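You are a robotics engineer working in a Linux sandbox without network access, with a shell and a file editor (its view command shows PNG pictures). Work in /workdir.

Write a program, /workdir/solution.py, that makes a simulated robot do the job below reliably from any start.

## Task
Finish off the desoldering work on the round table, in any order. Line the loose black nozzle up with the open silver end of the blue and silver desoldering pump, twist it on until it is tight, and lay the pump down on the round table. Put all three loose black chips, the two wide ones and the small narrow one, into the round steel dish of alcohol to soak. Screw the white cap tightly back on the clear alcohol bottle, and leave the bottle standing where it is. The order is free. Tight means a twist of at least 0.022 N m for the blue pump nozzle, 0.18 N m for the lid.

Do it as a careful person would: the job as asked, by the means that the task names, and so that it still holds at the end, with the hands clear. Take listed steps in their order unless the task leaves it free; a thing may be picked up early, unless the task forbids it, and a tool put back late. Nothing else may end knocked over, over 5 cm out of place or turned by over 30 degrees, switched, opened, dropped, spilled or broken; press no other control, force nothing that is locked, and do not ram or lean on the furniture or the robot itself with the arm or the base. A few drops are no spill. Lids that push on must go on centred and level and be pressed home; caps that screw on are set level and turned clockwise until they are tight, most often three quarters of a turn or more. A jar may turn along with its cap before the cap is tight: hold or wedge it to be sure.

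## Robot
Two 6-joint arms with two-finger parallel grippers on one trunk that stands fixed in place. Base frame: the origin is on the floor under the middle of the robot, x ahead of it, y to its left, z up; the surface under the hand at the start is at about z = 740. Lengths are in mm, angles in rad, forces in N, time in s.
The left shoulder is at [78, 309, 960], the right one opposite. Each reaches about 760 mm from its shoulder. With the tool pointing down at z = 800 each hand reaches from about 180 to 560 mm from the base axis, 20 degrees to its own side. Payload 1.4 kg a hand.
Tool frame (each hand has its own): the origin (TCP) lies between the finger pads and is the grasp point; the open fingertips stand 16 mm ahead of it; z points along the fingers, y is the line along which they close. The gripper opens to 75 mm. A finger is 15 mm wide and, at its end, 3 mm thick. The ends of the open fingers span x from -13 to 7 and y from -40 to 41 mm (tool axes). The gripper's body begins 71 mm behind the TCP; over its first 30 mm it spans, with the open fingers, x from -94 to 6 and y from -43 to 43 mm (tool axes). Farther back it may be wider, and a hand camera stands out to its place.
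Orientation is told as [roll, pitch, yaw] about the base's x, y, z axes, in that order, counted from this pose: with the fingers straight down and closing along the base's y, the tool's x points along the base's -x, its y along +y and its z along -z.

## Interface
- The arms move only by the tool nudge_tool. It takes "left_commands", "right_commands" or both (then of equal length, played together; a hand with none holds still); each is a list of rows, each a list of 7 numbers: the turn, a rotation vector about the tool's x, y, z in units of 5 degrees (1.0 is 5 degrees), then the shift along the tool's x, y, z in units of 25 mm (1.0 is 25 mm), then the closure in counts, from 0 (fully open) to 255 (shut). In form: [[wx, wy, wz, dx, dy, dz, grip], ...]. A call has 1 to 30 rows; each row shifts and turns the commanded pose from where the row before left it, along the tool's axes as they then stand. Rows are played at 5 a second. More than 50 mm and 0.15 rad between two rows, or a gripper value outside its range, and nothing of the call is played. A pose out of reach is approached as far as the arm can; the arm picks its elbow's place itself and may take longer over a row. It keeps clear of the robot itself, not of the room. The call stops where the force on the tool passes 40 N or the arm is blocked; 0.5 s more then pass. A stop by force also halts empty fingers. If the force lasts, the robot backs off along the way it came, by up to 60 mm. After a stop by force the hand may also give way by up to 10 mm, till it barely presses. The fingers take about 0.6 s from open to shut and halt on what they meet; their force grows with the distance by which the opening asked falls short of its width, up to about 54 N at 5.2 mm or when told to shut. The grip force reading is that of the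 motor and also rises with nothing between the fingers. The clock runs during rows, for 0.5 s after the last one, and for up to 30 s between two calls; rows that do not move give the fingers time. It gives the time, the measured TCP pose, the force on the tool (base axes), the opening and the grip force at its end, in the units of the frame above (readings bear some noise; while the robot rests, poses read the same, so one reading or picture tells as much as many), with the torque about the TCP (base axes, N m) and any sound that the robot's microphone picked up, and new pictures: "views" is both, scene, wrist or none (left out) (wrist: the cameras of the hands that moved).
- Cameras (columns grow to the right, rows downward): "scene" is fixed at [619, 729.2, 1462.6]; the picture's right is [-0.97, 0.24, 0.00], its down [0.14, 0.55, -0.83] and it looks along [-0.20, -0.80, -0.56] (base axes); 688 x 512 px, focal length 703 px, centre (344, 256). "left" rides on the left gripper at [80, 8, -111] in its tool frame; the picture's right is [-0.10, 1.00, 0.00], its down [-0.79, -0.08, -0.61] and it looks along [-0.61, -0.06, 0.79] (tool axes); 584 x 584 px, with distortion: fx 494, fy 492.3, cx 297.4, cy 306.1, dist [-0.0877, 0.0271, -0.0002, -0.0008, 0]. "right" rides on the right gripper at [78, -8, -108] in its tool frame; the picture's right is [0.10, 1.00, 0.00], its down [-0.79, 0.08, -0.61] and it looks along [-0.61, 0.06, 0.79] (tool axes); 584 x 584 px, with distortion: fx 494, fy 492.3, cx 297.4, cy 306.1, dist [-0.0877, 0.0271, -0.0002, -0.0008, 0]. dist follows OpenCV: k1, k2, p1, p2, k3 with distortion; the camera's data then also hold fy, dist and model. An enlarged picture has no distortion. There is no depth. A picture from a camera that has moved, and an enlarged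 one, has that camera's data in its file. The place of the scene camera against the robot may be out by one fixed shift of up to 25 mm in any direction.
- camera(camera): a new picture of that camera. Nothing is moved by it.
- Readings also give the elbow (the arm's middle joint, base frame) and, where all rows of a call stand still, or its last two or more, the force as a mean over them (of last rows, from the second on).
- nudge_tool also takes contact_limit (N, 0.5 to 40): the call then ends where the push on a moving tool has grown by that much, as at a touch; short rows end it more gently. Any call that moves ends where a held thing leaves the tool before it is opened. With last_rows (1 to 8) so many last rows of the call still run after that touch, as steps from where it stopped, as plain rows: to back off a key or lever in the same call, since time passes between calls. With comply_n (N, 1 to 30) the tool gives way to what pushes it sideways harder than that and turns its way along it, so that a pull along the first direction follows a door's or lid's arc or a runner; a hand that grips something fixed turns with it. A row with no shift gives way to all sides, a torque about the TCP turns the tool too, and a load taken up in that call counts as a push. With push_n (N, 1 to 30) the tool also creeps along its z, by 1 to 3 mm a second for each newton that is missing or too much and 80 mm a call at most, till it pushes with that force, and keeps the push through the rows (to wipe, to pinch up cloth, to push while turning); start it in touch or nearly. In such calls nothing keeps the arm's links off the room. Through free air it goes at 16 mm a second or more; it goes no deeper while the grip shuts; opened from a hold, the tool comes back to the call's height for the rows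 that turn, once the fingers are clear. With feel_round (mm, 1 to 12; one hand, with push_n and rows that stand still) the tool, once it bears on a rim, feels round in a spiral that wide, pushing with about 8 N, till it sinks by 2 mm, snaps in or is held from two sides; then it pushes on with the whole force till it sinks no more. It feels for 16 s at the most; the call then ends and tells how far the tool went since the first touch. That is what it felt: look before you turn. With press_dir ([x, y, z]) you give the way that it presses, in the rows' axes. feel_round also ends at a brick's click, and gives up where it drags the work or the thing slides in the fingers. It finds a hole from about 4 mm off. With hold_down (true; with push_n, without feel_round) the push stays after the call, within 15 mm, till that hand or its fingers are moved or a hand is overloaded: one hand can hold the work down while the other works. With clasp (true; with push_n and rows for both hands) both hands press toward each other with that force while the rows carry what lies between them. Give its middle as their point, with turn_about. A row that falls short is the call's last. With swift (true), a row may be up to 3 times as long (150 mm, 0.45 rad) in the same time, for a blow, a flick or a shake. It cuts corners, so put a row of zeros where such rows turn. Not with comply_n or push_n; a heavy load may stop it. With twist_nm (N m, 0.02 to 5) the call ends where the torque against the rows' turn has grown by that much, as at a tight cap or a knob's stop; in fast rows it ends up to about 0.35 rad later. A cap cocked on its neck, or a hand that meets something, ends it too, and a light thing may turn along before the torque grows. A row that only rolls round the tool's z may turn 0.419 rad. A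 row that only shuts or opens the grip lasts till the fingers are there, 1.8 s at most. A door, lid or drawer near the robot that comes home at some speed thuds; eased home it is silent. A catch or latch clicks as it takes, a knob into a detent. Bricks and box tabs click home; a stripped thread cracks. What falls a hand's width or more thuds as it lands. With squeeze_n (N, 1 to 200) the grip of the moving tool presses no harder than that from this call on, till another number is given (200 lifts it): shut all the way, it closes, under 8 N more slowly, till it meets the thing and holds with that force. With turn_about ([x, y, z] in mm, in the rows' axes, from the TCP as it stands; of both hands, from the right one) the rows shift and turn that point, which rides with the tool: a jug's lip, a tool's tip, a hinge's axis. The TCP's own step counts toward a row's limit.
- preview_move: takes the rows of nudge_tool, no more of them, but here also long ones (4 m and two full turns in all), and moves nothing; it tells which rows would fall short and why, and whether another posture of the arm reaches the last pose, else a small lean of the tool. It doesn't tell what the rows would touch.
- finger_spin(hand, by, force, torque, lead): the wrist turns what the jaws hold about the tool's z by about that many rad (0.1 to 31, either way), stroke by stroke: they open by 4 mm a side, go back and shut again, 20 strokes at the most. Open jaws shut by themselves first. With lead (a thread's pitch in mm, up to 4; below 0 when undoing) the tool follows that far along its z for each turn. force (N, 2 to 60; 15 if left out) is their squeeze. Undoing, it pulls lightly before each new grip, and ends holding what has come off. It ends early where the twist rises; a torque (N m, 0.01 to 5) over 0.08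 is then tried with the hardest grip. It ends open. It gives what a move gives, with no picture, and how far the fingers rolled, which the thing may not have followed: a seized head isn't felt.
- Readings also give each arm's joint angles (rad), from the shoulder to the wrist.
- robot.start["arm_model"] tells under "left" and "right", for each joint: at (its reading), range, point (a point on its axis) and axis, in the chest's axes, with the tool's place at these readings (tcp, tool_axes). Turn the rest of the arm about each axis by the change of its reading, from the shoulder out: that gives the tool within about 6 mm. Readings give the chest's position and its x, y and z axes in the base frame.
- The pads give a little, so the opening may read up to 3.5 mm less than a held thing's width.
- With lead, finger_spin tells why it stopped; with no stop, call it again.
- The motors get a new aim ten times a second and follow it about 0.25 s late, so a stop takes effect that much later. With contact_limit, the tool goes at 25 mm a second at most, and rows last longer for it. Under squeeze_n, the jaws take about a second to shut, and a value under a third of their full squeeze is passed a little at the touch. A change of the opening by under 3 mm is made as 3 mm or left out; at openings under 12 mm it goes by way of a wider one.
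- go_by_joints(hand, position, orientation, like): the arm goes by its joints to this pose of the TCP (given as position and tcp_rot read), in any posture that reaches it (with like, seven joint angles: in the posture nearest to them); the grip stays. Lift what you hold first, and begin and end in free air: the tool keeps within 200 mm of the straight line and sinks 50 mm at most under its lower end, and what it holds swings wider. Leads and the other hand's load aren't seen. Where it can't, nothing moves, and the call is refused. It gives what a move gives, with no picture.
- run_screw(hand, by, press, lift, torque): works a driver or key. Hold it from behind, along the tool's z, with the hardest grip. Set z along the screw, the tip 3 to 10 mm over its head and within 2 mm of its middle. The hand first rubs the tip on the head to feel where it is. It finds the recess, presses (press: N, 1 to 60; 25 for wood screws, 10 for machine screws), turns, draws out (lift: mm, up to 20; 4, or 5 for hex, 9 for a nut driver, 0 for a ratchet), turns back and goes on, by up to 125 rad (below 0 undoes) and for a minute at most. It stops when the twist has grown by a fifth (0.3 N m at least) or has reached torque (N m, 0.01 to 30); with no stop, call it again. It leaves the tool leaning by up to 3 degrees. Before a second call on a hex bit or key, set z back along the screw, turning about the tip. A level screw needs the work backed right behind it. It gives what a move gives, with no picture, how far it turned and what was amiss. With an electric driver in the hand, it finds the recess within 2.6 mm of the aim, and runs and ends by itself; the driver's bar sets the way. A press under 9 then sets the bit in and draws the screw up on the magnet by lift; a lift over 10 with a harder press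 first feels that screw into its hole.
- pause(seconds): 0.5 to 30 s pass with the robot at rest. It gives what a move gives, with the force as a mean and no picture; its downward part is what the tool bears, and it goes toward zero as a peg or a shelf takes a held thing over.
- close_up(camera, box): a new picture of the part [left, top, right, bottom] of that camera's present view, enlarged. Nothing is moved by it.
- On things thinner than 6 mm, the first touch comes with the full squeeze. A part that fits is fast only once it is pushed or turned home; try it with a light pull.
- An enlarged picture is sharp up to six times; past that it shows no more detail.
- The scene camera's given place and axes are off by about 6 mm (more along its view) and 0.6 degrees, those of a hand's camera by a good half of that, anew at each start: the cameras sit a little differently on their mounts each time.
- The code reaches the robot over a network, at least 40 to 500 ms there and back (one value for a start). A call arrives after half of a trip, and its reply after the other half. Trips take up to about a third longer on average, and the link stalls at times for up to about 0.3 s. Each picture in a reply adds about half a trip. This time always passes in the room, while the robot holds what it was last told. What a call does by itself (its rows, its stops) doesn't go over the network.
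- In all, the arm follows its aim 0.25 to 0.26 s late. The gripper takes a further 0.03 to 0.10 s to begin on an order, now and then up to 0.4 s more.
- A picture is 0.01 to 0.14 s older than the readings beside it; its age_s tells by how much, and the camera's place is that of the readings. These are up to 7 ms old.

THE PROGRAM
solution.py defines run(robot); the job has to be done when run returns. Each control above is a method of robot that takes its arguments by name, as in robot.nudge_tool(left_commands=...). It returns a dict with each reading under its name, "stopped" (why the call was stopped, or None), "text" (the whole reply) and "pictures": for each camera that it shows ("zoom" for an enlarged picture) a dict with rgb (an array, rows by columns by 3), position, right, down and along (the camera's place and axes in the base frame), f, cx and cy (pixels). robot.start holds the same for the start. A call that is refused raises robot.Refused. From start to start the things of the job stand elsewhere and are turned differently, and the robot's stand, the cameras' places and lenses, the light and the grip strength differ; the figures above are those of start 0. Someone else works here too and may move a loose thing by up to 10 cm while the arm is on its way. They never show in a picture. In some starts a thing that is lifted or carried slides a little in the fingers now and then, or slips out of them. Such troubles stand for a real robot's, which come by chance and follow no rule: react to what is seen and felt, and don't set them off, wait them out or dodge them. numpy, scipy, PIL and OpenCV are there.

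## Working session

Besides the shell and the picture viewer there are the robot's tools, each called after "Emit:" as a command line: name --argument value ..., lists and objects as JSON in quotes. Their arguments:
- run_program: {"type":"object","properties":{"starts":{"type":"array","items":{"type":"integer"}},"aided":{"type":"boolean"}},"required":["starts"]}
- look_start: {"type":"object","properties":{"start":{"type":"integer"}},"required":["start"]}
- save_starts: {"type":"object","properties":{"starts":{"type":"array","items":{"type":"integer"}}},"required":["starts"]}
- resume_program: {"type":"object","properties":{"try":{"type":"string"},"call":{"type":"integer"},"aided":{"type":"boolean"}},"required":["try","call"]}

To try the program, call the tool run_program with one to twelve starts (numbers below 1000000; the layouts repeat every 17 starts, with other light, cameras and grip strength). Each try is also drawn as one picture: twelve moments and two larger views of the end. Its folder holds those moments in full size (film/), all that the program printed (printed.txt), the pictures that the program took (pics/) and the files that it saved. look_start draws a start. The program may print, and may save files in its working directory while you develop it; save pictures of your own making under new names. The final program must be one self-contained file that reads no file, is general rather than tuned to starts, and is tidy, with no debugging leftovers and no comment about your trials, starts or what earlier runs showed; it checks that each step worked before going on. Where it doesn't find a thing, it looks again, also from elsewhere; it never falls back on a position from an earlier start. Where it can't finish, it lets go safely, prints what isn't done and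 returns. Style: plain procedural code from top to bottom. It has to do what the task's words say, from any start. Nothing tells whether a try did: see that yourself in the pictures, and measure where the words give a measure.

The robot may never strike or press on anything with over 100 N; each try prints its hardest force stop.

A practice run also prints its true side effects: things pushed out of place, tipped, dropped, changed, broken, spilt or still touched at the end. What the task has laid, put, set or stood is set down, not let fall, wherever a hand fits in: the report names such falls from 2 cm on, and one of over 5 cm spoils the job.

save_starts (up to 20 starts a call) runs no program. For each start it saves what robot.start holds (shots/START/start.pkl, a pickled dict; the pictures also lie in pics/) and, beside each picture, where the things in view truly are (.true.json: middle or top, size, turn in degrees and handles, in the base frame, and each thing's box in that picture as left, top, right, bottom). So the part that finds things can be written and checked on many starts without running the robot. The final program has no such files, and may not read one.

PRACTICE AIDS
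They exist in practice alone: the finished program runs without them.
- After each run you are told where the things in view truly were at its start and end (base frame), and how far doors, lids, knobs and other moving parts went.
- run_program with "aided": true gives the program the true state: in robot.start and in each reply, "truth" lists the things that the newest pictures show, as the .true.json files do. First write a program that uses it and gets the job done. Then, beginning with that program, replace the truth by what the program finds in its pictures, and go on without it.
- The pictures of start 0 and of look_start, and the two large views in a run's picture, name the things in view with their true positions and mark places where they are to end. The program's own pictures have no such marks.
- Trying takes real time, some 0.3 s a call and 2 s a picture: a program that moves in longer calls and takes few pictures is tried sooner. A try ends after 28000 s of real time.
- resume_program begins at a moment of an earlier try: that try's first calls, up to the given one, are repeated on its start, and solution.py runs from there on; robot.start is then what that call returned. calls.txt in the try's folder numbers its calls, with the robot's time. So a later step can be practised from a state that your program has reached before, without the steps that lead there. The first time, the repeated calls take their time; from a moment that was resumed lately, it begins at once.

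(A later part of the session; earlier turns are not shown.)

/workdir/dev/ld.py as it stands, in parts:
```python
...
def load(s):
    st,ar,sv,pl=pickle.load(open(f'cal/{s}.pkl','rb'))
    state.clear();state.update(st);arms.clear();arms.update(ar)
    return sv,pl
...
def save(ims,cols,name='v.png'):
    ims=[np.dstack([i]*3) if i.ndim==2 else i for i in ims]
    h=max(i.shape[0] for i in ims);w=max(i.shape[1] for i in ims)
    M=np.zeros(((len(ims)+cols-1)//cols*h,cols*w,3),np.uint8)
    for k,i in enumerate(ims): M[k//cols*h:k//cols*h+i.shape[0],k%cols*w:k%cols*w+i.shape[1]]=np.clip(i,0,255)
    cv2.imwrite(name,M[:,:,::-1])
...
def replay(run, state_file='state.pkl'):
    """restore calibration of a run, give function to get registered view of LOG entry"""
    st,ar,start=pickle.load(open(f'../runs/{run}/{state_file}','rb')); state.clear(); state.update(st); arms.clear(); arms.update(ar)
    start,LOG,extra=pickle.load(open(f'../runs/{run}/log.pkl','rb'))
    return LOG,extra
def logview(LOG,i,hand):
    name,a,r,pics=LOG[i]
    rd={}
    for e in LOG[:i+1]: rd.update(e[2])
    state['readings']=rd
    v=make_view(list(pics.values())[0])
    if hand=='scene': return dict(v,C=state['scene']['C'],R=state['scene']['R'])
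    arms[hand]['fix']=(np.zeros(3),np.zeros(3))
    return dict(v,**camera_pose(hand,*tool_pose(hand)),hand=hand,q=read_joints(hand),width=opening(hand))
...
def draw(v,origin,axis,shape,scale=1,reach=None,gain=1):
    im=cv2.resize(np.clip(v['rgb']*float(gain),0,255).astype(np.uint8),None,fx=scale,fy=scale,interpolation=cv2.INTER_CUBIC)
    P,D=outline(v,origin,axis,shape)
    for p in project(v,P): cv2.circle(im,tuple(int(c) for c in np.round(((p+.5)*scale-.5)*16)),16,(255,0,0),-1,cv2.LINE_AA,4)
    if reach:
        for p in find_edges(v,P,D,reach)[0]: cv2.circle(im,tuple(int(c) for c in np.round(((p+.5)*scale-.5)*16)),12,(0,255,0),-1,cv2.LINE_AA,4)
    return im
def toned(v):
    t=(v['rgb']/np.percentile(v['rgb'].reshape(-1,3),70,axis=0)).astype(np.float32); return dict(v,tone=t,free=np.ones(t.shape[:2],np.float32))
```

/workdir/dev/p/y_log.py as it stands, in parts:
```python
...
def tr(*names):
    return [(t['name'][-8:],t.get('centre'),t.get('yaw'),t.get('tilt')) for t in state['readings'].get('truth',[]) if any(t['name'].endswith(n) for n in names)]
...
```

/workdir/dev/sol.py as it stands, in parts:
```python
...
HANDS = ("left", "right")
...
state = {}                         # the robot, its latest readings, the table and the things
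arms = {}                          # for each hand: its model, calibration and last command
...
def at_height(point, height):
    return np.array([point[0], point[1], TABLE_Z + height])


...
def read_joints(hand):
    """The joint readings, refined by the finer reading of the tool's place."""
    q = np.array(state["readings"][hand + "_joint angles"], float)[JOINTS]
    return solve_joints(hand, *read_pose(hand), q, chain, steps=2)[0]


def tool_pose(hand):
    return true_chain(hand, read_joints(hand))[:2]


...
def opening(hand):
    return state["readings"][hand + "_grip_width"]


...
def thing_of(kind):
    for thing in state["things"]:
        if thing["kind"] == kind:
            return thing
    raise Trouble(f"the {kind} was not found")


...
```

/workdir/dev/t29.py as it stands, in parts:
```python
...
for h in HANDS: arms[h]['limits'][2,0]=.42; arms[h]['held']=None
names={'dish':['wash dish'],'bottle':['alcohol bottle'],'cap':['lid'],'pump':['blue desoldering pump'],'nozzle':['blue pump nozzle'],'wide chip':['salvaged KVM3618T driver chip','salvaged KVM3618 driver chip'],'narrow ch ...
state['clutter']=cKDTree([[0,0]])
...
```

```bash
cd /workdir/runs; cat > ../dev/tr.sh <<'E'
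#!/bin/bash
# tr.sh run [pattern] : compact trace
sed -e 's/\[-\?0\.0,-\?0\.0,1\.0\], //' -e 's/,740\.0\]/]/g' -e 's/,-\?0\.0\]/]/g' -e "s/salvaged//; s/'//g" -e 's/ -> None//' /workdir/runs/$1/trace.txt | grep -E "${2:-.}" | cut -c1-${3:-200}
E
chmod +x ../dev/tr.sh; ../dev/tr.sh 022_start18 | grep -v "find ->" | awk 'NR>0' | head -120
```

```text
[27 48.3] stroke_range left [429.6,147.1,872.5] 0.19 -> [1.47, -2.39] 
[27 48.3] plan_capping -> [left, 0.19, -0.86] 
[27 48.3] best_way (cap, [333.4,72.3], 0.0, 0.85) ... -> [left, 5.5, 0.19] 
[32 77.6] fit_round -> [[333.6,72.2], 0.98] (far, 13.6, 15.5) d=[0.18,-0.14]
[37 81.9] fit_round -> [[333.5,72.3], 0.96] (far, 13.6, 15.5) d=[-0.05,0.08]
[39 84.7] touch left None from [0.0,0.5,3.5] miss [0.5,-0.5,-1.1] foot None F [-0.3, 0.7, 2.2]
[41 88.0] pick_up (cap, [333.5,72.3], 0.0, 0.85) [left, 5.5, 0.19] w=26.4 foot=[1.9,0.0,17.0]
[46 94.6] fit_round -> [[429.7,147.3], 0.68] (whole, 24.85, 70.1) d=[0.12,0.24]
[47 94.6] fit_round -> [[1.0,-0.1,18.0], [-0.19,-0.0,-0.98], 0.96] (far, 13.6, 15.5) d=[-0.9,-0.12,0.98]
[50 97.5] fit_round -> [[429.7,147.3], 0.73] (whole, 24.85, 70.1) d=[0.02,-0.1]
[51 97.5] fit_round -> [[0.9,-0.1,18.1], [-0.19,-0.01,-0.98], 0.96] (far, 13.6, 15.5) d=[-0.04,-0.02,0.08]
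[53 101.2] touch left cap from [-0.1,0.4,8.7] miss [0.0,-0.4,5.1] foot [429.8,146.9,871.6] F [2.9, -1.1, 5.5]
[60 108.5] touch left cap from [-0.1,-0.6,8.9] miss [0.4,0.8,4.9] foot [430.2,148.0,871.4] F [2.0, -1.7, 5.3]
[67 115.8] touch left cap from [0.3,0.4,9.0] miss [0.6,-0.8,4.8] foot [430.3,146.4,871.3] F [2.2, -0.5, 4.8]
[71 118.0] fit_round -> [[429.6,147.4], 0.66] (whole, 24.85, 70.1) d=[-0.15,0.17]
[72 118.0] fit_round -> [[0.9,-0.2,18.2], [-0.18,-0.0,-0.98], 0.96] (far, 13.6, 15.5) d=[-0.06,-0.02,0.07]
[79 126.1] touch left cap from [-0.1,0.6,9.3] miss [1.0,-1.2,0.3] foot [430.7,146.2,866.8] F [-0.5, 0.1, 1.8]
[80 127.6] touch left cap from [1.0,-1.2,6.8] miss [1.2,0.1,2.0] foot [430.9,147.5,862.0] F [1.9, 0.3, 3.9]
[80 127.6] seat_cap [1.3,0.1,122.0]
[87 138.4] plan_tightening -> ... [left, 1.34, 1.15, [1.95, 0.55]]
[90 143.4] fit_round -> [[429.9,148.0], 0.77] (whole, 24.85, 70.1) d=[0.39,0.56]
[99 158.0] fit_round -> [[430.3,147.0,864.0], [0.01,0.01,1.0], 0.94] (sides, 13.8, 2, 14) d=[0.4,-1.0,2.0]
[102 160.6] fit_round -> [[429.5,148.4,862.7], 0.89] (sides, 13.8, 2, 14) d=[-0.8,1.4,-1.3]
[109 170.3] twist -> False [0.55, 0.26] F=[-3.9, -6.9, 2.3] Mz=0.13 off=[-2.6,0.5,-0.7] yaw=0.56 [(l bottle, [423.0, 145.0, 807.0], -93.0, 0), (lid, [422.0, 145.0, 871.0], -128.0, 0)]
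[114 175.5] fit_round -> [[431.0,147.0,862.6], 0.92] (sides, 13.8, 2, 14) d=[1.5,-1.5,-0.1]
[119 184.0] twist -> False [0.55, 0.26] F=[-4.5, -5.8, 2.5] Mz=0.11 off=[-2.6,0.9,1.0] yaw=0.56 [(l bottle, [423.0, 146.0, 807.0], -93.0, 0), (lid, [423.0, 145.0, 870.0], 152.0, 0)]
[124 189.2] fit_round -> [[430.4,148.3,861.2], 0.92] (sides, 13.8, 2, 14) d=[-0.6,1.3,-1.4]
[131 199.2] twist -> False [0.55, 0.26] F=[-3.7, -6.8, 0.9] Mz=0.13 off=[-3.9,-0.2,1.4] yaw=0.56 [(l bottle, [423.0, 145.0, 807.0], -93.0, 0), (lid, [422.0, 145.0, 869.0], 73.0, 0)]
[136 205.2] fit_round -> [[430.9,146.8,861.0], 0.94] (sides, 13.8, 2, 14) d=[0.5,-1.5,-0.2]
[143 214.3] STOP stopped in row 5 (right hand): the torque grew by the amount asked; the commanded pose is 
[143 214.3] twist -> True [0.55, 0.26] F=[-3.6, -1.8, 0.5] Mz=-0.17 off=[-2.7,-1.3,0.4] yaw=1.54 [(l bottle, [422.0, 145.0, 807.0], -92.0, 1), (lid, [422.0, 145.0, 869.0], 50.0, 1)]
[152 232.9] best_way (wide chip, [443.3,-70.5], 2.4, 0.84) ... -> [right, -1.57, 0.55] 
[156 239.2] refine_flat -> (wide chip, [443.2,-70.4], 2.4, 0.7) d=[-0.11,0.11] dyaw=0.00
[159 243.0] refine_flat -> (wide chip, [444.7,-68.6], 2.44, 0.66) d=[1.4,1.9] dyaw=0.04
[161 245.7] touch right None from [0.4,0.3,2.2] miss [0.71,-0.19,-0.23] foot None F [-0.8, -0.6, 4.0]
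[163 249.2] pick_up (wide chip, [443.3,-70.5], 2.4, 0.84) [right, -1.57, 0.55] w=30.2 foot=[6.3,-0.1,17.4]
[163 249.2] plan_release -> [[538.4,-92.9,774.1], M] 
[175 269.8] touch right wide chip from [-0.9,0.7,16.1] miss [-0.1,0.6,1.4] foot [541.8,-94.0,761.4] F [-3.9, -1.7, 2.5]
[176 271.1] touch right wide chip from [-0.1,0.6,5.4] miss [2.0,0.2,2.1] foot [543.9,-94.4,758.1] F [-0.6, -0.6, 1.2]
[183 282.8] best_way (wide chip, [556.0,-258.7], 1.23, 0.67) ... -> [right, -1.57, 0.25] 
[186 287.6] refine_flat -> (wide chip, [555.5,-258.5], 1.19, 0.75) d=[-0.48,0.16] dyaw=-0.04
[191 292.4] refine_flat -> (wide chip, [554.8,-258.2], 1.19, 0.7) d=[-1.2,0.5] dyaw=-0.04
[197 298.5] touch right None from [-1.5,-1.4,2.9] miss [0.7,0.9,2.3] foot None F [-1.5, -0.8, 2.0]
[199 302.3] pick_up (wide chip, [556.0,-258.7], 1.23, 0.67) [right, -1.57, 0.25] w=30.2 foot=[2.7,0.0,17.9]
[199 302.3] plan_release -> [[532.9,-82.8,775.1], M] 
[208 320.0] touch right wide chip from [-0.2,-1.0,12.4] miss [2.3,2.0,5.9] foot [535.4,-76.7,767.6] F [-1.9, -0.9, 0.9]
[209 322.0] touch right wide chip from [2.3,2.0,9.9] miss [1.1,0.2,2.8] foot [534.1,-78.6,760.5] F [-3.6, -0.9, 1.3]
[216 335.1] best_way (narrow chip, [525.3,-211.3], 2.09, 0.94) ... -> [right, -1.57, 0.25] 
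[219 339.8] refine_flat -> (narrow chip, [525.7,-210.9], 2.09, 0.86) d=[0.4,0.37] dyaw=0.00
[222 343.4] refine_flat -> (narrow chip, [526.2,-210.6], 2.09, 0.9) d=[0.9,0.69] dyaw=0.00
[225 346.9] touch right None from [-0.4,0.5,2.0] miss [-1.0,-0.8,-0.8] foot None F [-4.5, -0.1, 2.6]
[227 350.7] pick_up (narrow chip, [525.3,-211.3], 2.09, 0.94) [right, -1.57, 0.25] w=18.6 foot=[2.6,-0.0,17.2]
[227 350.7] plan_release -> [[525.5,-91.8,773.3], M] 
[235 367.1] touch right narrow chip from [-1.4,-0.9,12.6] miss [1.6,0.8,2.5] foot [528.0,-91.5,762.5] F [-5.8, -2.3, 1.3]
[236 368.6] touch right narrow chip from [1.6,0.8,6.5] miss [2.0,0.1,1.8] foot [528.5,-92.1,757.8] F [0.9, -0.2, 0.5]
[243 380.1] best_way (pump, [428.6,23.6], 0.69, 0.69) ... -> [left, 3.14, 0.0] 
[243 380.1] best_way (nozzle, [377.8,-82.7], 0.0, 0.94) ... -> [right, 0.52, 0.19] 
[247 384.6] fit_round -> [[378.1,-82.0], 0.94] (near, 9.84, 0) d=[0.27,0.75]
[251 388.4] fit_round -> [[378.2,-81.9], 0.97] (near, 9.84, 0) d=[0.13,0.1]
[253 391.2] touch right None from [0.7,0.1,2.5] miss [-0.34,-0.06,-0.09] foot None F [-0.1, -1.1, 1.2]
[255 394.5] pick_up (nozzle, [378.2,-81.9], 0.0, 0.94) [right, 0.52, 0.19] w=19.7 foot=[1.2,0.0,17.7]
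[261 408.8] refine_flat -> (pump, [424.3,22.7], 0.65, 0.45) d=[-4.3,-0.8] dyaw=-0.04
[264 412.4] refine_flat -> (pump, [420.6,17.6], 0.69, 0.44) d=[-8.1,-5.9] dyaw=0.00
[264 412.4] pick_up RAISED Trouble(the pump is not where it was)
[278 455.2] touch right nozzle from [1.6,-5.4,250.9] miss [0.7,-7.8,243.1] foot [381.1,-88.3,983.8] F [2.3, 1.4, 2.5]
[279 456.2] SOUND heard: thud
[280 457.3] set_down right 
[310 516.2] best_way (pump, [429.5,24.3], 0.69, 0.69) ... -> [left, 3.14, 0.0] 
[310 516.2] best_way (nozzle, [381.8,-85.1], 0.0, 0.94) ... -> [right, 0.52, 0.19] 
[314 525.5] fit_round -> [[382.5,-84.7], 0.94] (near, 9.84, 0) d=[0.75,0.4]
[319 529.7] fit_round -> [[382.7,-84.6], 0.95] (near, 9.84, 0) d=[0.13,0.1]
[324 535.0] touch right None from [-0.2,1.1,2.8] miss [2.3,1.0,1.7] foot None F [-0.8, 0.5, 0.9]
[326 538.5] pick_up (nozzle, [382.7,-84.6], 0.0, 0.94) [right, 0.52, 0.19] w=19.7 foot=[3.5,0.0,18.6]
[332 551.6] refine_flat -> (pump, [424.0,22.0], 0.65, 0.44) d=[-5.5,-2.3] dyaw=-0.04
[335 555.1] refine_flat -> (pump, [421.5,18.4], 0.69, 0.44) d=[-8.1,-5.9] dyaw=0.00
[335 555.1] pick_up RAISED Trouble(the pump is not where it was)
[346 589.9] touch right nozzle from [2.2,-4.2,232.1] miss [1.4,-5.5,228.4] foot [384.5,-89.9,967.6] F [3.3, 1.1, 1.2]
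[347 590.9] SOUND heard: thud
[348 592.2] set_down right 
[378 652.4] best_way (pump, [429.6,24.3], 0.69, 0.69) ... -> [left, 3.14, 0.0] 
[378 652.4] best_way (nozzle, [383.6,-87.8], 0.0, 0.94) ... -> [right, 0.52, 0.19] 
[382 664.0] fit_round -> [[384.4,-87.4], 0.96] (near, 9.84, 0) d=[0.78,0.32]
[386 667.7] fit_round -> [[384.6,-87.3], 0.97] (near, 9.84, 0) d=[0.17,0.11]
[389 671.3] touch right None from [-0.1,-0.4,2.0] miss [-0.18,-0.52,0.68] foot None F [-0.2, -0.6, 1.2]
[391 675.0] pick_up (nozzle, [384.6,-87.3], 0.0, 0.94) [right, 0.52, 0.19] w=19.7 foot=[0.3,0.1,18.5]
[397 688.6] refine_flat -> (pump, [423.9,22.0], 0.65, 0.45) d=[-5.6,-2.3] dyaw=-0.04
[401 692.9] refine_flat -> (pump, [423.8,20.1], 0.69, 0.45) d=[-5.7,-4.2] dyaw=0.00
[403 695.6] touch left None from [-0.5,0.5,2.6] miss [0.93,0.18,0.04] foot None F [-2.5, 2.0, 1.8]
[405 698.5] pick_up (pump, [429.6,24.3], 0.69, 0.69) [left, 3.14, 0.0] w=18.0 foot=[28.1,0.1,16.2]
[405 698.5] plan_meeting left right -> [[420.0,-100.0,952.0], 0.0] 
[409 715.4] stroke_range right [420.0,-100.0,952.0] 0.19 -> [1.31, -0.29] 
[419 730.1] fit_round -> [[416.8,-99.8,951.3], [-0.0,-0.01,1.0], 0.81] (whole, 9.25, 0) d=[-0.6,-0.5,1.3]
[423 733.0] fit_round -> [[0.1,0.2,18.8], [-0.19,0.01,-0.98], 0.94] (near, 9.84, 0) d=[-0.19,0.15,0.3]
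[424 733.0] fit_round -> [[416.7,-100.2,951.3], 0.85] (whole, 9.25, 0) d=[-0.09,-0.34,0.03]
[428 738.7] touch right nozzle from [-0.4,-0.3,5.8] miss [0.1,0.6,2.4] foot [417.0,-99.4,950.8] F [2.7, 2.2, 2.1]
[429 744.2] twist -> False [-0.09, 0.05] F=[-1.7, -1.5, -1.3] Mz=0.04 off=[0.7,0.1,2.1] yaw=-0.09 [(ing pump, [406.0, -102.0, 874.0], 38.0, 1), (p nozzle, [406.0, -103.0, 965.0], -82.0, 1)]
[430 745.5] touch right nozzle from [0.7,-0.0,-9.9] miss [-0.7,1.2,-3.7] foot [415.9,-98.9,956.6] F [-4.5, -3.1, -3.6]
[431 746.6] touch right nozzle from [-0.7,1.2,5.3] miss [0.6,0.1,1.8] foot [417.3,-100.0,953.1] F [4.0, 1.8, 1.8]
[431 746.6] start_thread 
[432 747.8] twist -> False [-0.29, 0.05] F=[-4.2, -3.8, -4.1] Mz=0.07 off=[0.2,1.5,-1.3] yaw=-0.30 [(ing pump, [407.0, -103.0, 876.0], 38.0, 1), (p nozzle, [405.0, -103.0, 967.0], -95.0, 1)]
[436 752.4] fit_round -> [[415.9,-100.1,953.8], [-0.01,-0.0,1.0], 0.93] (near, 9.84, 0) d=[-0.32,0.62,0.02]
[443 765.8] twist -> False [-0.29, 0.05] F=[-6.4, -3.1, -0.6] Mz=0.04 off=[1.6,-1.5,-0.9] yaw=-0.29 [(ing pump, [407.0, -103.0, 875.0], 39.0, 1), (p nozzle, [405.0, -102.0, 965.0], 174.0, 1)]
[447 770.5] fit_round -> [[416.0,-99.5,952.4], [-0.01,-0.0,1.0], 0.94] (near, 9.84, 0) d=[-0.57,0.95,-0.13]
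[450 780.8] twist -> False [-0.29, 0.05] F=[-3.2, -1.6, 0.3] Mz=0.05 off=[3.8,-1.6,-0.2] yaw=-0.29 [(ing pump, [407.0, -102.0, 875.0], 39.0, 1), (p nozzle, [406.0, -102.0, 965.0], 83.0, 1)]
[454 785.4] fit_round -> [[416.4,-98.9,952.0], [-0.01,-0.0,1.0], 0.95] (near, 9.84, 0) d=[-0.6,1.1,-0.4]
[461 798.1] STOP stopped in row 14 (right hand): the torque grew by the amount asked; the commanded pose is
[461 798.1] twist -> True [-0.29, 0.05] F=[-0.2, -0.1, -0.1] Mz=-0.05 off=[1.3,-2.0,0.2] yaw=-0.19 [(ing pump, [407.0, -103.0, 876.0], 39.0, 1), (p nozzle, [405.0, -102.0, 965.0], 1.0, 1)]
[472 823.9] touch left pump from [0.3,1.2,7.1] miss [-0.55,-0.88,0.24] foot [428.7,23.0,740.9] F [-1.7, 2.5, -0.3]
[474 827.1] set_down left 
```

```bash
cd /workdir/runs; ../dev/tr.sh 022_start25 "refine_flat|RAISED|best_way \((w|n)|twist" 170 | head -34; echo; ../dev/tr.sh 022_start30 "refine_flat|RAISED|best_way \((w|n)|9.25|plan_meet|SOUND|unreg" 150 | awk '!s[substr($0,index($0,"]")+1,22)]++ || /9.25|plan_meet|SOUND/' | head -40
```

```text
[95 172.7] twist -> False [0.48, 0.26] F=[-4.8, -6.9, 2.0] Mz=0.08 off=[-2.1,-0.3,-2.1] yaw=0.48 [(l bottle, [511.0, 118.0, 807.0], 123.0, 1), (lid, [510.0, 118.0, 871.0]
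[104 189.1] twist -> False [0.48, 0.26] F=[-1.7, -2.6, 3.4] Mz=0.12 off=[-2.4,0.5,-1.3] yaw=0.49 [(l bottle, [511.0, 117.0, 807.0], 123.0, 0), (lid, [511.0, 118.0, 870.0]
[116 207.4] twist -> False [0.48, 0.26] F=[-5.3, -6.5, 2.4] Mz=0.15 off=[-1.8,1.7,6.3] yaw=0.49 [(l bottle, [512.0, 118.0, 807.0], 124.0, 0), (lid, [512.0, 119.0, 869.0],
[128 223.7] twist -> True [0.48, 0.26] F=[-3.0, -1.2, 0.1] Mz=-0.22 off=[-2.1,-0.8,0.7] yaw=1.15 [(l bottle, [511.0, 118.0, 807.0], 123.0, 0), (lid, [511.0, 118.0, 869.0]
[137 243.6] best_way (wide chip, [538.3,-228.0], 4.97, 0.82) ... -> [right, 1.57, 0.4] 
[140 248.5] refine_flat -> (wide chip, [538.8,-227.7], 4.97, 0.81) d=[0.45,0.28] dyaw=0.00
[143 252.6] refine_flat -> (wide chip, [539.6,-227.6], 4.97, 0.77) d=[1.2,0.4] dyaw=0.00
[170 296.5] best_way (wide chip, [588.2,-285.3], 0.34, 0.73) ... -> [right, -1.57, 0.4] 
[173 301.7] refine_flat -> (wide chip, [588.2,-285.1], 0.34, 0.71) d=[0.06,0.22] dyaw=0.00
[177 306.3] refine_flat -> (wide chip, [586.7,-280.3], 0.34, 0.53) d=[-1.5,5.0] dyaw=0.00
[177 306.3] pick_up RAISED Trouble(the wide chip is not where it was)
[207 369.9] best_way (wide chip, [588.1,-285.2], 0.34, 0.75) ... -> [right, -1.57, 0.4] 
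[210 387.6] refine_flat -> (wide chip, [588.3,-285.1], 0.34, 0.71) d=[0.19,0.11] dyaw=0.00
[213 391.4] refine_flat -> (wide chip, [586.3,-280.0], 0.34, 0.51) d=[-1.7,5.2] dyaw=0.00
[213 391.4] pick_up RAISED Trouble(the wide chip is not where it was)
[243 453.5] best_way (wide chip, [588.1,-285.3], 0.34, 0.75) ... -> [right, -1.57, 0.4] 
[246 469.6] refine_flat -> (wide chip, [588.3,-285.1], 0.34, 0.71) d=[0.17,0.18] dyaw=0.00
[250 474.4] refine_flat -> (wide chip, [582.8,-278.8], 0.54, 0.48) d=[-5.3,6.5] dyaw=0.20
[250 474.4] pick_up RAISED Trouble(the wide chip is not where it was)
[280 533.1] best_way (narrow chip, [504.5,-118.3], 0.75, 0.92) ... -> [right, -1.57, 0.55] 
[283 544.5] refine_flat -> (narrow chip, [505.2,-119.2], 0.75, 0.89) d=[0.78,-0.83] dyaw=0.00
[287 549.0] refine_flat -> (narrow chip, [506.4,-120.4], 0.79, 0.79) d=[2.0,-2.0] dyaw=0.04
[312 589.8] best_way (nozzle, [408.1,-116.0], 0.0, 0.95) ... -> [right, 0.52, 0.19] 
[331 622.2] refine_flat -> (pump, [456.3,-11.6], 0.63, 0.41) d=[-4.0,-1.2] dyaw=-0.04
[334 626.2] refine_flat -> (pump, [455.7,-13.6], 0.67, 0.4) d=[-4.6,-3.2] dyaw=0.00
[365 685.4] twist -> False [-0.09, 0.05] F=[-0.1, -0.6, -0.8] Mz=0.12 off=[1.3,-1.6,1.5] yaw=-0.09 [(ing pump, [413.0, -100.0, 876.0], 40.0, 1), (p nozzle, [413.0, -101.0
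[368 689.4] twist -> False [-0.29, 0.05] F=[-8.1, -5.1, -4.6] Mz=0.13 off=[1.1,-1.2,0.8] yaw=-0.29 [(ing pump, [414.0, -101.0, 880.0], 40.0, 1), (p nozzle, [413.0, -101.0
[375 705.5] twist -> False [-0.29, 0.05] F=[-5.2, -2.9, -1.8] Mz=0.09 off=[2.5,-3.2,0.7] yaw=-0.29 [(ing pump, [414.0, -101.0, 882.0], 40.0, 1), (p nozzle, [412.0, -101.0
[384 722.4] twist -> False [-0.29, 0.05] F=[-5.7, -4.7, 0.0] Mz=0.07 off=[2.3,-3.1,1.4] yaw=-0.29 [(ing pump, [413.0, -102.0, 883.0], 40.0, 1), (p nozzle, [411.0, -101.0,
[392 739.0] twist -> True [-0.29, 0.05] F=[1.9, 0.0, 0.6] Mz=-0.03 off=[2.5,-3.7,0.7] yaw=-0.21 [(ing pump, [412.0, -102.0, 883.0], 40.0, 1), (p nozzle, [411.0, -102.0, 9

[213 300.0] best_way (wide chip, [491.8,-128.8], 0.83, 0.86) ... -> [right, -1.82, 0.25] 
[216 304.8] refine_flat -> (wide chip, [491.8,-128.7], 0.83, 0.73) d=[0.04,0.13] dyaw=0.00
[220 308.9] pick_up RAISED Trouble(the wide chip is not where it was)
[434 727.4] best_way (narrow chip, [504.2,-87.4], 2.36, 0.82) ... -> [right, -1.57, 0.55] 
[437 742.3] refine_flat -> (narrow chip, [505.2,-86.8], 2.44, 0.63) d=[0.92,0.61] dyaw=0.08
[545 948.3] best_way (nozzle, [360.3,-14.7], 0.0, 0.96) ... -> [right, 0.79, 0.19] 
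[563 986.1] refine_flat -> (pump, [409.6,89.2], 0.63, 0.46) d=[-4.0,-3.1] dyaw=0.00
[574 998.7] plan_meeting left right -> [[420.0,-100.0,952.0], 0.0] 
[595 1046.1] fit_round -> [[428.5,-104.7,941.6], [0.04,0.0,1.0], 0.4] (whole, 9.25, 0) d=[2.4,0.1,-0.4]
[607 1085.2] SOUND heard: thud
[646 1171.2] best_way (nozzle, [448.0,-73.3], 0.0, 0.91) ... -> [right, 0.52, 0.19] 
[672 1222.6] plan_meeting left right -> [[420.0,-100.0,952.0], 0.0] 
[693 1270.9] fit_round -> [[417.7,-104.9,965.6], [-0.05,0.06,1.0], 0.5] (whole, 9.25, 0) d=[1.0,-1.4,1.6]
[698 1273.9] fit_round -> [[417.4,-103.7,965.7], [-0.06,0.06,1.0], 0.49] (whole, 9.25, 0) d=[-0.3,1.2,0.1]
[698 1273.9] start_thread RAISED Trouble("the pumps mouth is not where it was")
[748 1387.6] best_way (nozzle, [435.4,-74.2], 0.0, 0.94) ... -> [right, 0.52, 0.19] 
[776 1433.1] plan_meeting left right -> [[420.0,-100.0,952.0], 0.0] 
[797 1476.1] fit_round -> [[420.7,-99.7,940.6], [0.02,0.04,1.0], 0.39] (whole, 9.25, 0) d=[0.6,0.4,0.62]
[807 1497.8] SOUND heard: thud
```

```bash
cd /workdir/runs; ../dev/tr.sh 022_start31 "" 150 | head -18;  ../dev/tr.sh 022_start31 "refine_flat|RAISED|best_way|9.25|9.84|plan_meet|SOUND|unreg|set_down|touch right n" 150 | tail -32
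```

```text
[27 53.8] find -> (dish, [473.8,-98.4], 0.0, 0.72) 
[27 53.8] find -> (bottle, [351.2,145.1], 0.0, 0.48) 
[27 53.8] find -> (cap, [247.1,69.6], 0.0, 0.59) 
[27 53.8] find -> (pump, [339.9,24.0], 0.59, 0.67) 
[27 53.8] find -> (nozzle, [289.9,-85.9], 0.0, 0.96) 
[27 53.8] find -> (wide chip, [439.5,-232.4], 2.09, 0.87) 
[27 53.8] find -> (wide chip, [356.1,-88.4], 2.36, 0.81) 
[27 53.8] find -> (narrow chip, [409.6,-19.7], 0.64, 0.94) 
[55 129.7] find -> (dish, [473.8,-98.4], 0.0, 0.72) 
[55 129.7] find -> (bottle, [351.3,145.1], 0.0, 0.48) 
[55 129.7] find -> (cap, [247.1,69.7], 0.0, 0.69) 
[55 129.7] find -> (pump, [339.9,24.2], 0.59, 0.67) 
[55 129.7] find -> (nozzle, [289.3,-84.8], 0.0, 0.93) 
[55 129.7] find -> (wide chip, [439.6,-232.5], 2.09, 0.85) 
[55 129.7] find -> (wide chip, [356.1,-88.4], 2.36, 0.82) 
[55 129.7] find -> (narrow chip, [409.8,-19.8], 0.64, 0.93) 
[55 129.7] stroke_range left [351.3,145.1,872.5] 0.19 -> [1.51, -2.36] 
[55 129.7] plan_capping -> [left, 0.19, -0.83] 
[186 361.4] refine_flat -> (wide chip, [356.1,-88.2], 2.36, 0.77) d=[-0.01,0.19] dyaw=0.00
[190 366.4] refine_flat -> (wide chip, [356.4,-87.7], 2.4, 0.61) d=[0.34,0.69] dyaw=0.04
[215 409.9] best_way (narrow chip, [409.8,-19.8], 0.64, 0.93) ... -> [right, 1.57, 0.25] 
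[218 417.7] refine_flat -> (narrow chip, [409.4,-19.5], 0.64, 0.92) d=[-0.45,0.3] dyaw=0.00
[222 422.4] refine_flat -> (narrow chip, [402.7,-11.5], 0.84, 0.44) d=[-7.1,8.3] dyaw=0.20
[222 422.4] pick_up RAISED Trouble(the narrow chip is not where it was)
[252 487.1] best_way (narrow chip, [409.5,-19.8], 0.6, 0.93) ... -> [right, 1.57, 0.25] 
[255 503.4] refine_flat -> (narrow chip, [409.4,-19.5], 0.6, 0.92) d=[-0.12,0.27] dyaw=0.00
[259 508.1] refine_flat -> (narrow chip, [402.2,-12.2], 0.8, 0.43) d=[-7.3,7.6] dyaw=0.20
[259 508.1] pick_up RAISED Trouble(the narrow chip is not where it was)
[289 569.4] best_way (narrow chip, [409.9,-19.7], 0.64, 0.93) ... -> [right, 1.57, 0.25] 
[292 582.8] refine_flat -> (narrow chip, [409.4,-19.5], 0.6, 0.92) d=[-0.51,0.29] dyaw=-0.04
[296 587.4] refine_flat -> (narrow chip, [409.8,-19.3], 0.72, 0.53) d=[-0.11,0.47] dyaw=0.08
[296 587.4] pick_up RAISED Trouble(the narrow chip is not where it was)
[326 649.6] best_way (pump, [339.8,24.1], 0.59, 0.67) ... -> [left, 3.14, 0.0] 
[326 649.6] best_way (nozzle, [289.4,-85.0], 0.0, 0.93) ... -> [right, 0.79, 0.19] 
[330 663.1] fit_round -> [[290.6,-85.0], 0.96] (near, 9.84, 0) d=[1.2,0.0]
[335 668.3] fit_round -> [[290.7,-84.9], 0.96] (near, 9.84, 0) d=[0.1,0.05]
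[345 690.9] refine_flat -> (pump, [337.1,19.0], 0.63, 0.43) d=[-2.8,-5.1] dyaw=0.04
[349 695.7] refine_flat -> (pump, [333.9,18.1], 0.63, 0.42) d=[-6.0,-6.0] dyaw=0.04
[349 695.7] pick_up RAISED Trouble(the pump is not where it was)
[360 729.0] touch right nozzle from [4.5,-3.5,234.6] miss [4.8,-4.6,234.8] foot [295.6,-89.6,974.3] F [2.3, 2.1, 1.4]
[361 730.3] SOUND heard: thud
[362 731.7] set_down right 
[392 798.6] best_way (pump, [338.3,25.8], 0.55, 0.66) ... -> [left, 3.14, 0.0] 
[392 798.6] best_way (nozzle, [322.0,-112.0], 0.0, 0.76) ... -> [right, 0.79, 0.19] 
[396 811.9] fit_round -> [[319.9,-110.5], 0.31] (near, 9.84, 0) d=[-2.0,1.5]
[396 811.9] pick_up RAISED Trouble(the nozzle is not where it was)
[425 871.5] best_way (pump, [339.5,24.3], 0.59, 0.66) ... -> [left, 3.14, 0.0] 
[425 871.5] best_way (nozzle, [322.0,-111.9], 0.0, 0.77) ... -> [right, 0.79, 0.19] 
[429 884.8] fit_round -> [[319.8,-110.6], 0.28] (near, 9.84, 0) d=[-2.2,1.3]
[429 884.8] pick_up RAISED Trouble(the nozzle is not where it was)
```

```bash
cd /workdir/dev; cat > t38.py <<'E'
from ld import *
ims=[]
for run,ns in (('022_start25',(177,)),('022_start30',(220,441,)),('022_start31',(222,))):
    LOG,FITS=replay(run)
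    for n in ns:
        i=max(i for i,e in enumerate(LOG[:n]) if e[3]); ims.append(list(LOG[i][3].values())[0]['rgb'])
LOG,FITS=replay('022_start30')
for n,views,shape,o,a,sp,r in FITS:
    if n==595:
        ims+= [draw(toned(v),r[0],r[1],shape) for v in views[::2]]
save([cv2.resize(i,(480,480)) for i in ims],3)
E
python3 t38.py; grep -n "refine_flat\|RAISED" ../runs/022_start30/trace.txt | sed -n '2,4p;19,22p'
```

```text
56:[220 308.9] refine_flat -> (wide chip, [484.2,-125.0,740.0], 1.03, 0.44) d=[-7.6,3.8,0.0] dyaw=0.20
57:[220 308.9] pick_up RAISED Trouble('the wide chip is not where it was')
66:[253 384.4] refine_flat -> (wide chip, [491.8,-128.6,740.0], 0.83, 0.73) d=[0.24,-0.05,0.0] dyaw=0.00
121:[437 742.3] refine_flat -> (narrow chip, [505.2,-86.8,740.0], 2.44, 0.63) d=[0.92,0.61,0.0] dyaw=0.08
122:[441 746.2] refine_flat -> (narrow chip, [498.4,-94.2,740.0], 2.56, 0.55) d=[-5.8,-6.8,0.0] dyaw=0.20
123:[441 746.2] pick_up RAISED Trouble('the narrow chip is not where it was')
132:[474 815.8] refine_flat -> (narrow chip, [505.2,-86.9,740.0], 2.44, 0.64) d=[1.3,0.2,0.0] dyaw=0.08
```

View /workdir/dev/v.png

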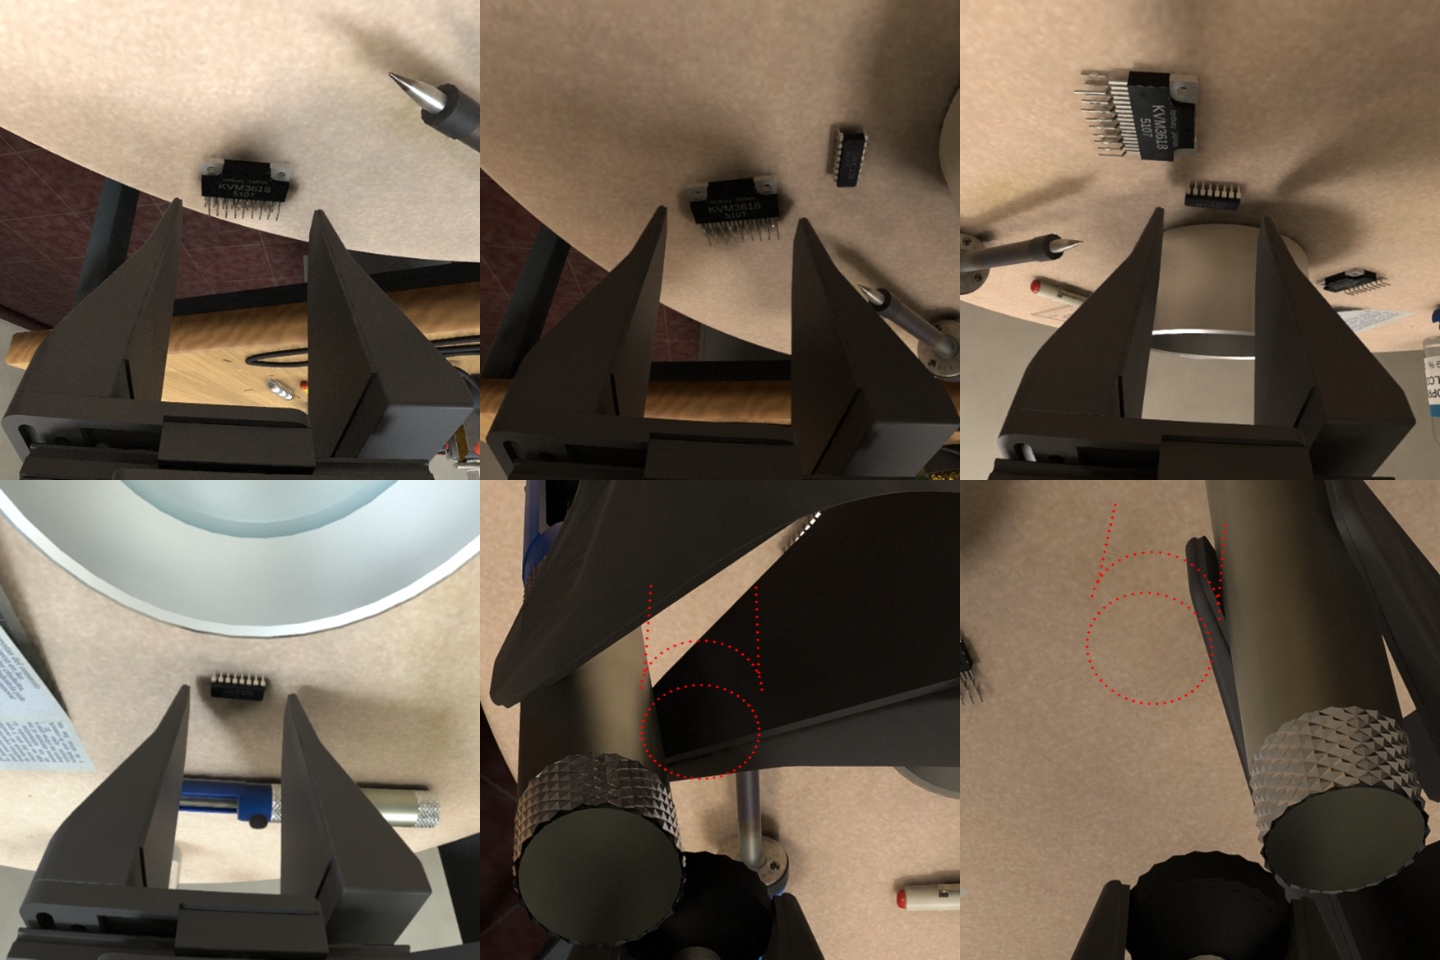

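```bash
cd /workdir/dev; cat > t39.py <<'E'
from ld import *
for run,ns in (('022_start30',(595,693,797)),('022_start18',(419,)),('022_start25',(355,))):
    LOG,FITS=replay(run)
    T={t['name']:t for t in pickle.load(open(f'../runs/{run}/log.pkl','rb'))[0]['truth']}
    off=thing_of('pump')['place']-at_height(T['blue desoldering pump']['centre'],0)
    print(run,'frame offset',off,[ (np.degrees(arms[h]['offsets']).round(1), np.degrees(arms[h]['sag']).round(2)) for h in HANDS])
    for n in ns:
        for i in range(n-1,n-30,-1):
            t=[t for t in LOG[i][2].get('truth',[]) if t['name']=='blue desoldering pump']
            if t: break
        rd={}
        for e in LOG[:i+1]: rd.update(e[2])
        state['readings']=rd; p,R=tool_pose('left')
        print(i,t[0]['centre']+off,t[0]['tilt'],t[0].get('foot_top_z'),'model mouth',p+R@[28-76.5,0,8],R[:,0],opening('left'),read_joints('left'))
E
python3 t39.py;  ../dev/tr.sh 022_start30 "pump" 170 | head -12
```

```text
022_start30 frame offset [-5.27  0.38  0.  ] [(array([ 0.4, -0.5, -0.2,  1.2,  0.5, -2. ]), array([-0.  ,  0.07,  0.06,  0.69,  0.52,  0.3 ])), (array([ 0.6, -0.6,  0.4,  1.2,  2.6,  2.3]), array([0.  , 0.05, 0.06, 0.74, 0.54, 0.3 ]))]
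594 [ 416.73 -125.62  918.  ] 11 [841.0, 994.0] model mouth [ 406.48 -115.1   994.6 ] [ 0.08 -0.11 -0.99] 18.2 [ 0.85  0.61  2.26 -1.48  1.51  0.05]
692 [ 426.73 -111.62  903.  ] 9 [825.0, 980.0] model mouth [ 415.5  -107.5   980.28] [ 0.07 -0.08 -0.99] 18.2 [ 0.84  0.63  2.26 -1.47  1.55  0.03]
796 [ 424.73 -112.62  909.  ] 9 [832.0, 987.0] model mouth [ 413.87 -107.91  987.64] [ 0.08 -0.09 -0.99] 18.2 [ 0.84  0.61  2.27 -1.46  1.54  0.03]
022_start18 frame offset [9.63 2.58 0.  ] [(array([-1.2, -0.3, -0.4, -0.9, -1.1, -0.2]), array([-0.  ,  0.04,  0.05,  0.58,  0.55,  0.3 ])), (array([ 0.9, -0.6, -0.6, -2.8,  1.4, -0.3]), array([-0.  ,  0.06,  0.05,  0.6 ,  0.44,  0.3 ]))]
418 [416.63 -99.42 874.  ] 1 [798.0, 950.0] model mouth [ 417.72 -100.07  950.09] [ 0.01  0.   -1.  ] 18.0 [ 0.86  0.64  2.29 -1.36  1.59 -0.  ]
022_start25 frame offset [6.61 3.6  0.  ] [(array([-1. ,  0.4, -0.9,  0.5, -0.2,  1. ]), array([-0.  ,  0.02,  0.05,  0.65,  0.53,  0.3 ])), (array([ 0.2, -0.7, -0. , -2. , -0.9, -1. ]), array([0.  , 0.05, 0.06, 0.7 , 0.56, 0.3 ]))]
354 [419.61 -97.4  878.  ] 1 [802.0, 955.0] model mouth [ 419.73 -100.43  952.15] [-0. -0. -1.] 18.0 [ 0.86  0.62  2.29 -1.38  1.58 -0.02]
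[27 46.9] find -> (pump, [413.7,92.4], 0.63, 0.73) 
[250 365.7] find -> (pump, [413.6,92.3], 0.63, 0.71) 
[287 444.3] find -> (pump, [413.7,92.3], 0.63, 0.71) 
[323 515.5] find -> (pump, [413.6,92.4], 0.63, 0.71) 
[360 583.2] find -> (pump, [413.6,92.4], 0.63, 0.71) 
[397 654.0] find -> (pump, [413.7,92.3], 0.63, 0.71) 
[434 727.4] find -> (pump, [413.7,92.4], 0.63, 0.71) 
[471 801.1] find -> (pump, [413.7,92.4], 0.63, 0.71) 
[508 874.7] find -> (pump, [413.7,92.3], 0.63, 0.71) 
[545 948.3] find -> (pump, [413.6,92.4], 0.63, 0.71) 
[545 948.3] best_way (pump, [413.6,92.4], 0.63, 0.71) ... -> [left, 3.14, 0.0] 
[563 986.1] refine_flat -> (pump, [409.6,89.2], 0.63, 0.46) d=[-4.0,-3.1] dyaw=0.00
```

```bash
cd /workdir; ls dev dev/p; wc -l dev/p/*.py; ls
```

```text
dev:
build.sh
bv.pkl
cal
e1.py
e2.py
e3.py
kin.py
ld.py
lib0.py
m0.png
m1.png
m2.png
map10.png
map2.png
map4.png
mont.py
p
reg.py
reg10.pkl
reg2.pkl
reg4.pkl
sol.py
summ.py
t1.py
t10.py
t11.py
t12.py
t13.py
t14.py
t15.py
t16.py
t17.py
t18.py
t19.py
t2.py
t20.py
t21.py
t22.py
t23.py
t24.py
t25.py
t26.py
t27.py
t28.py
t29.py
t3.py
t30.py
t31.py
t32.py
t33.py
t34.py
t35.py
t36.py
t37.py
t38.py
t39.py
t4.py
t5.py
t6.py
t7.py
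t8.py
t9.py
tr.sh
two.pkl
undefined.py
v.png
vis0.py
x1.py
x10.py
x11.py
x12.py
x2.py
x3.py
x4.py
x5.py
x6.py
x7.py
x8.py
x9.py

dev/p:
a_head.py
b_kin.py
c_move.py
d_view.py
e_cloth.py
f_survey.py
g_find.py
h_fit.py
i_space.py
j_look.py
k_pick.py
l_screw.py
m_cap.py
n_nozzle.py
o_chips.py
p_run.py
y_log.py
   72 dev/p/a_head.py
  111 dev/p/b_kin.py
   97 dev/p/c_move.py
   87 dev/p/d_view.py
   99 dev/p/e_cloth.py
  152 dev/p/f_survey.py
  179 dev/p/g_find.py
   96 dev/p/h_fit.py
  100 dev/p/i_space.py
   75 dev/p/j_look.py
  101 dev/p/k_pick.py
   75 dev/p/l_screw.py
  132 dev/p/m_cap.py
  131 dev/p/n_nozzle.py
   64 dev/p/o_chips.py
   33 dev/p/p_run.py
   76 dev/p/y_log.py
 1680 total
dev
pics
runs
shots
solution.py
start0
```

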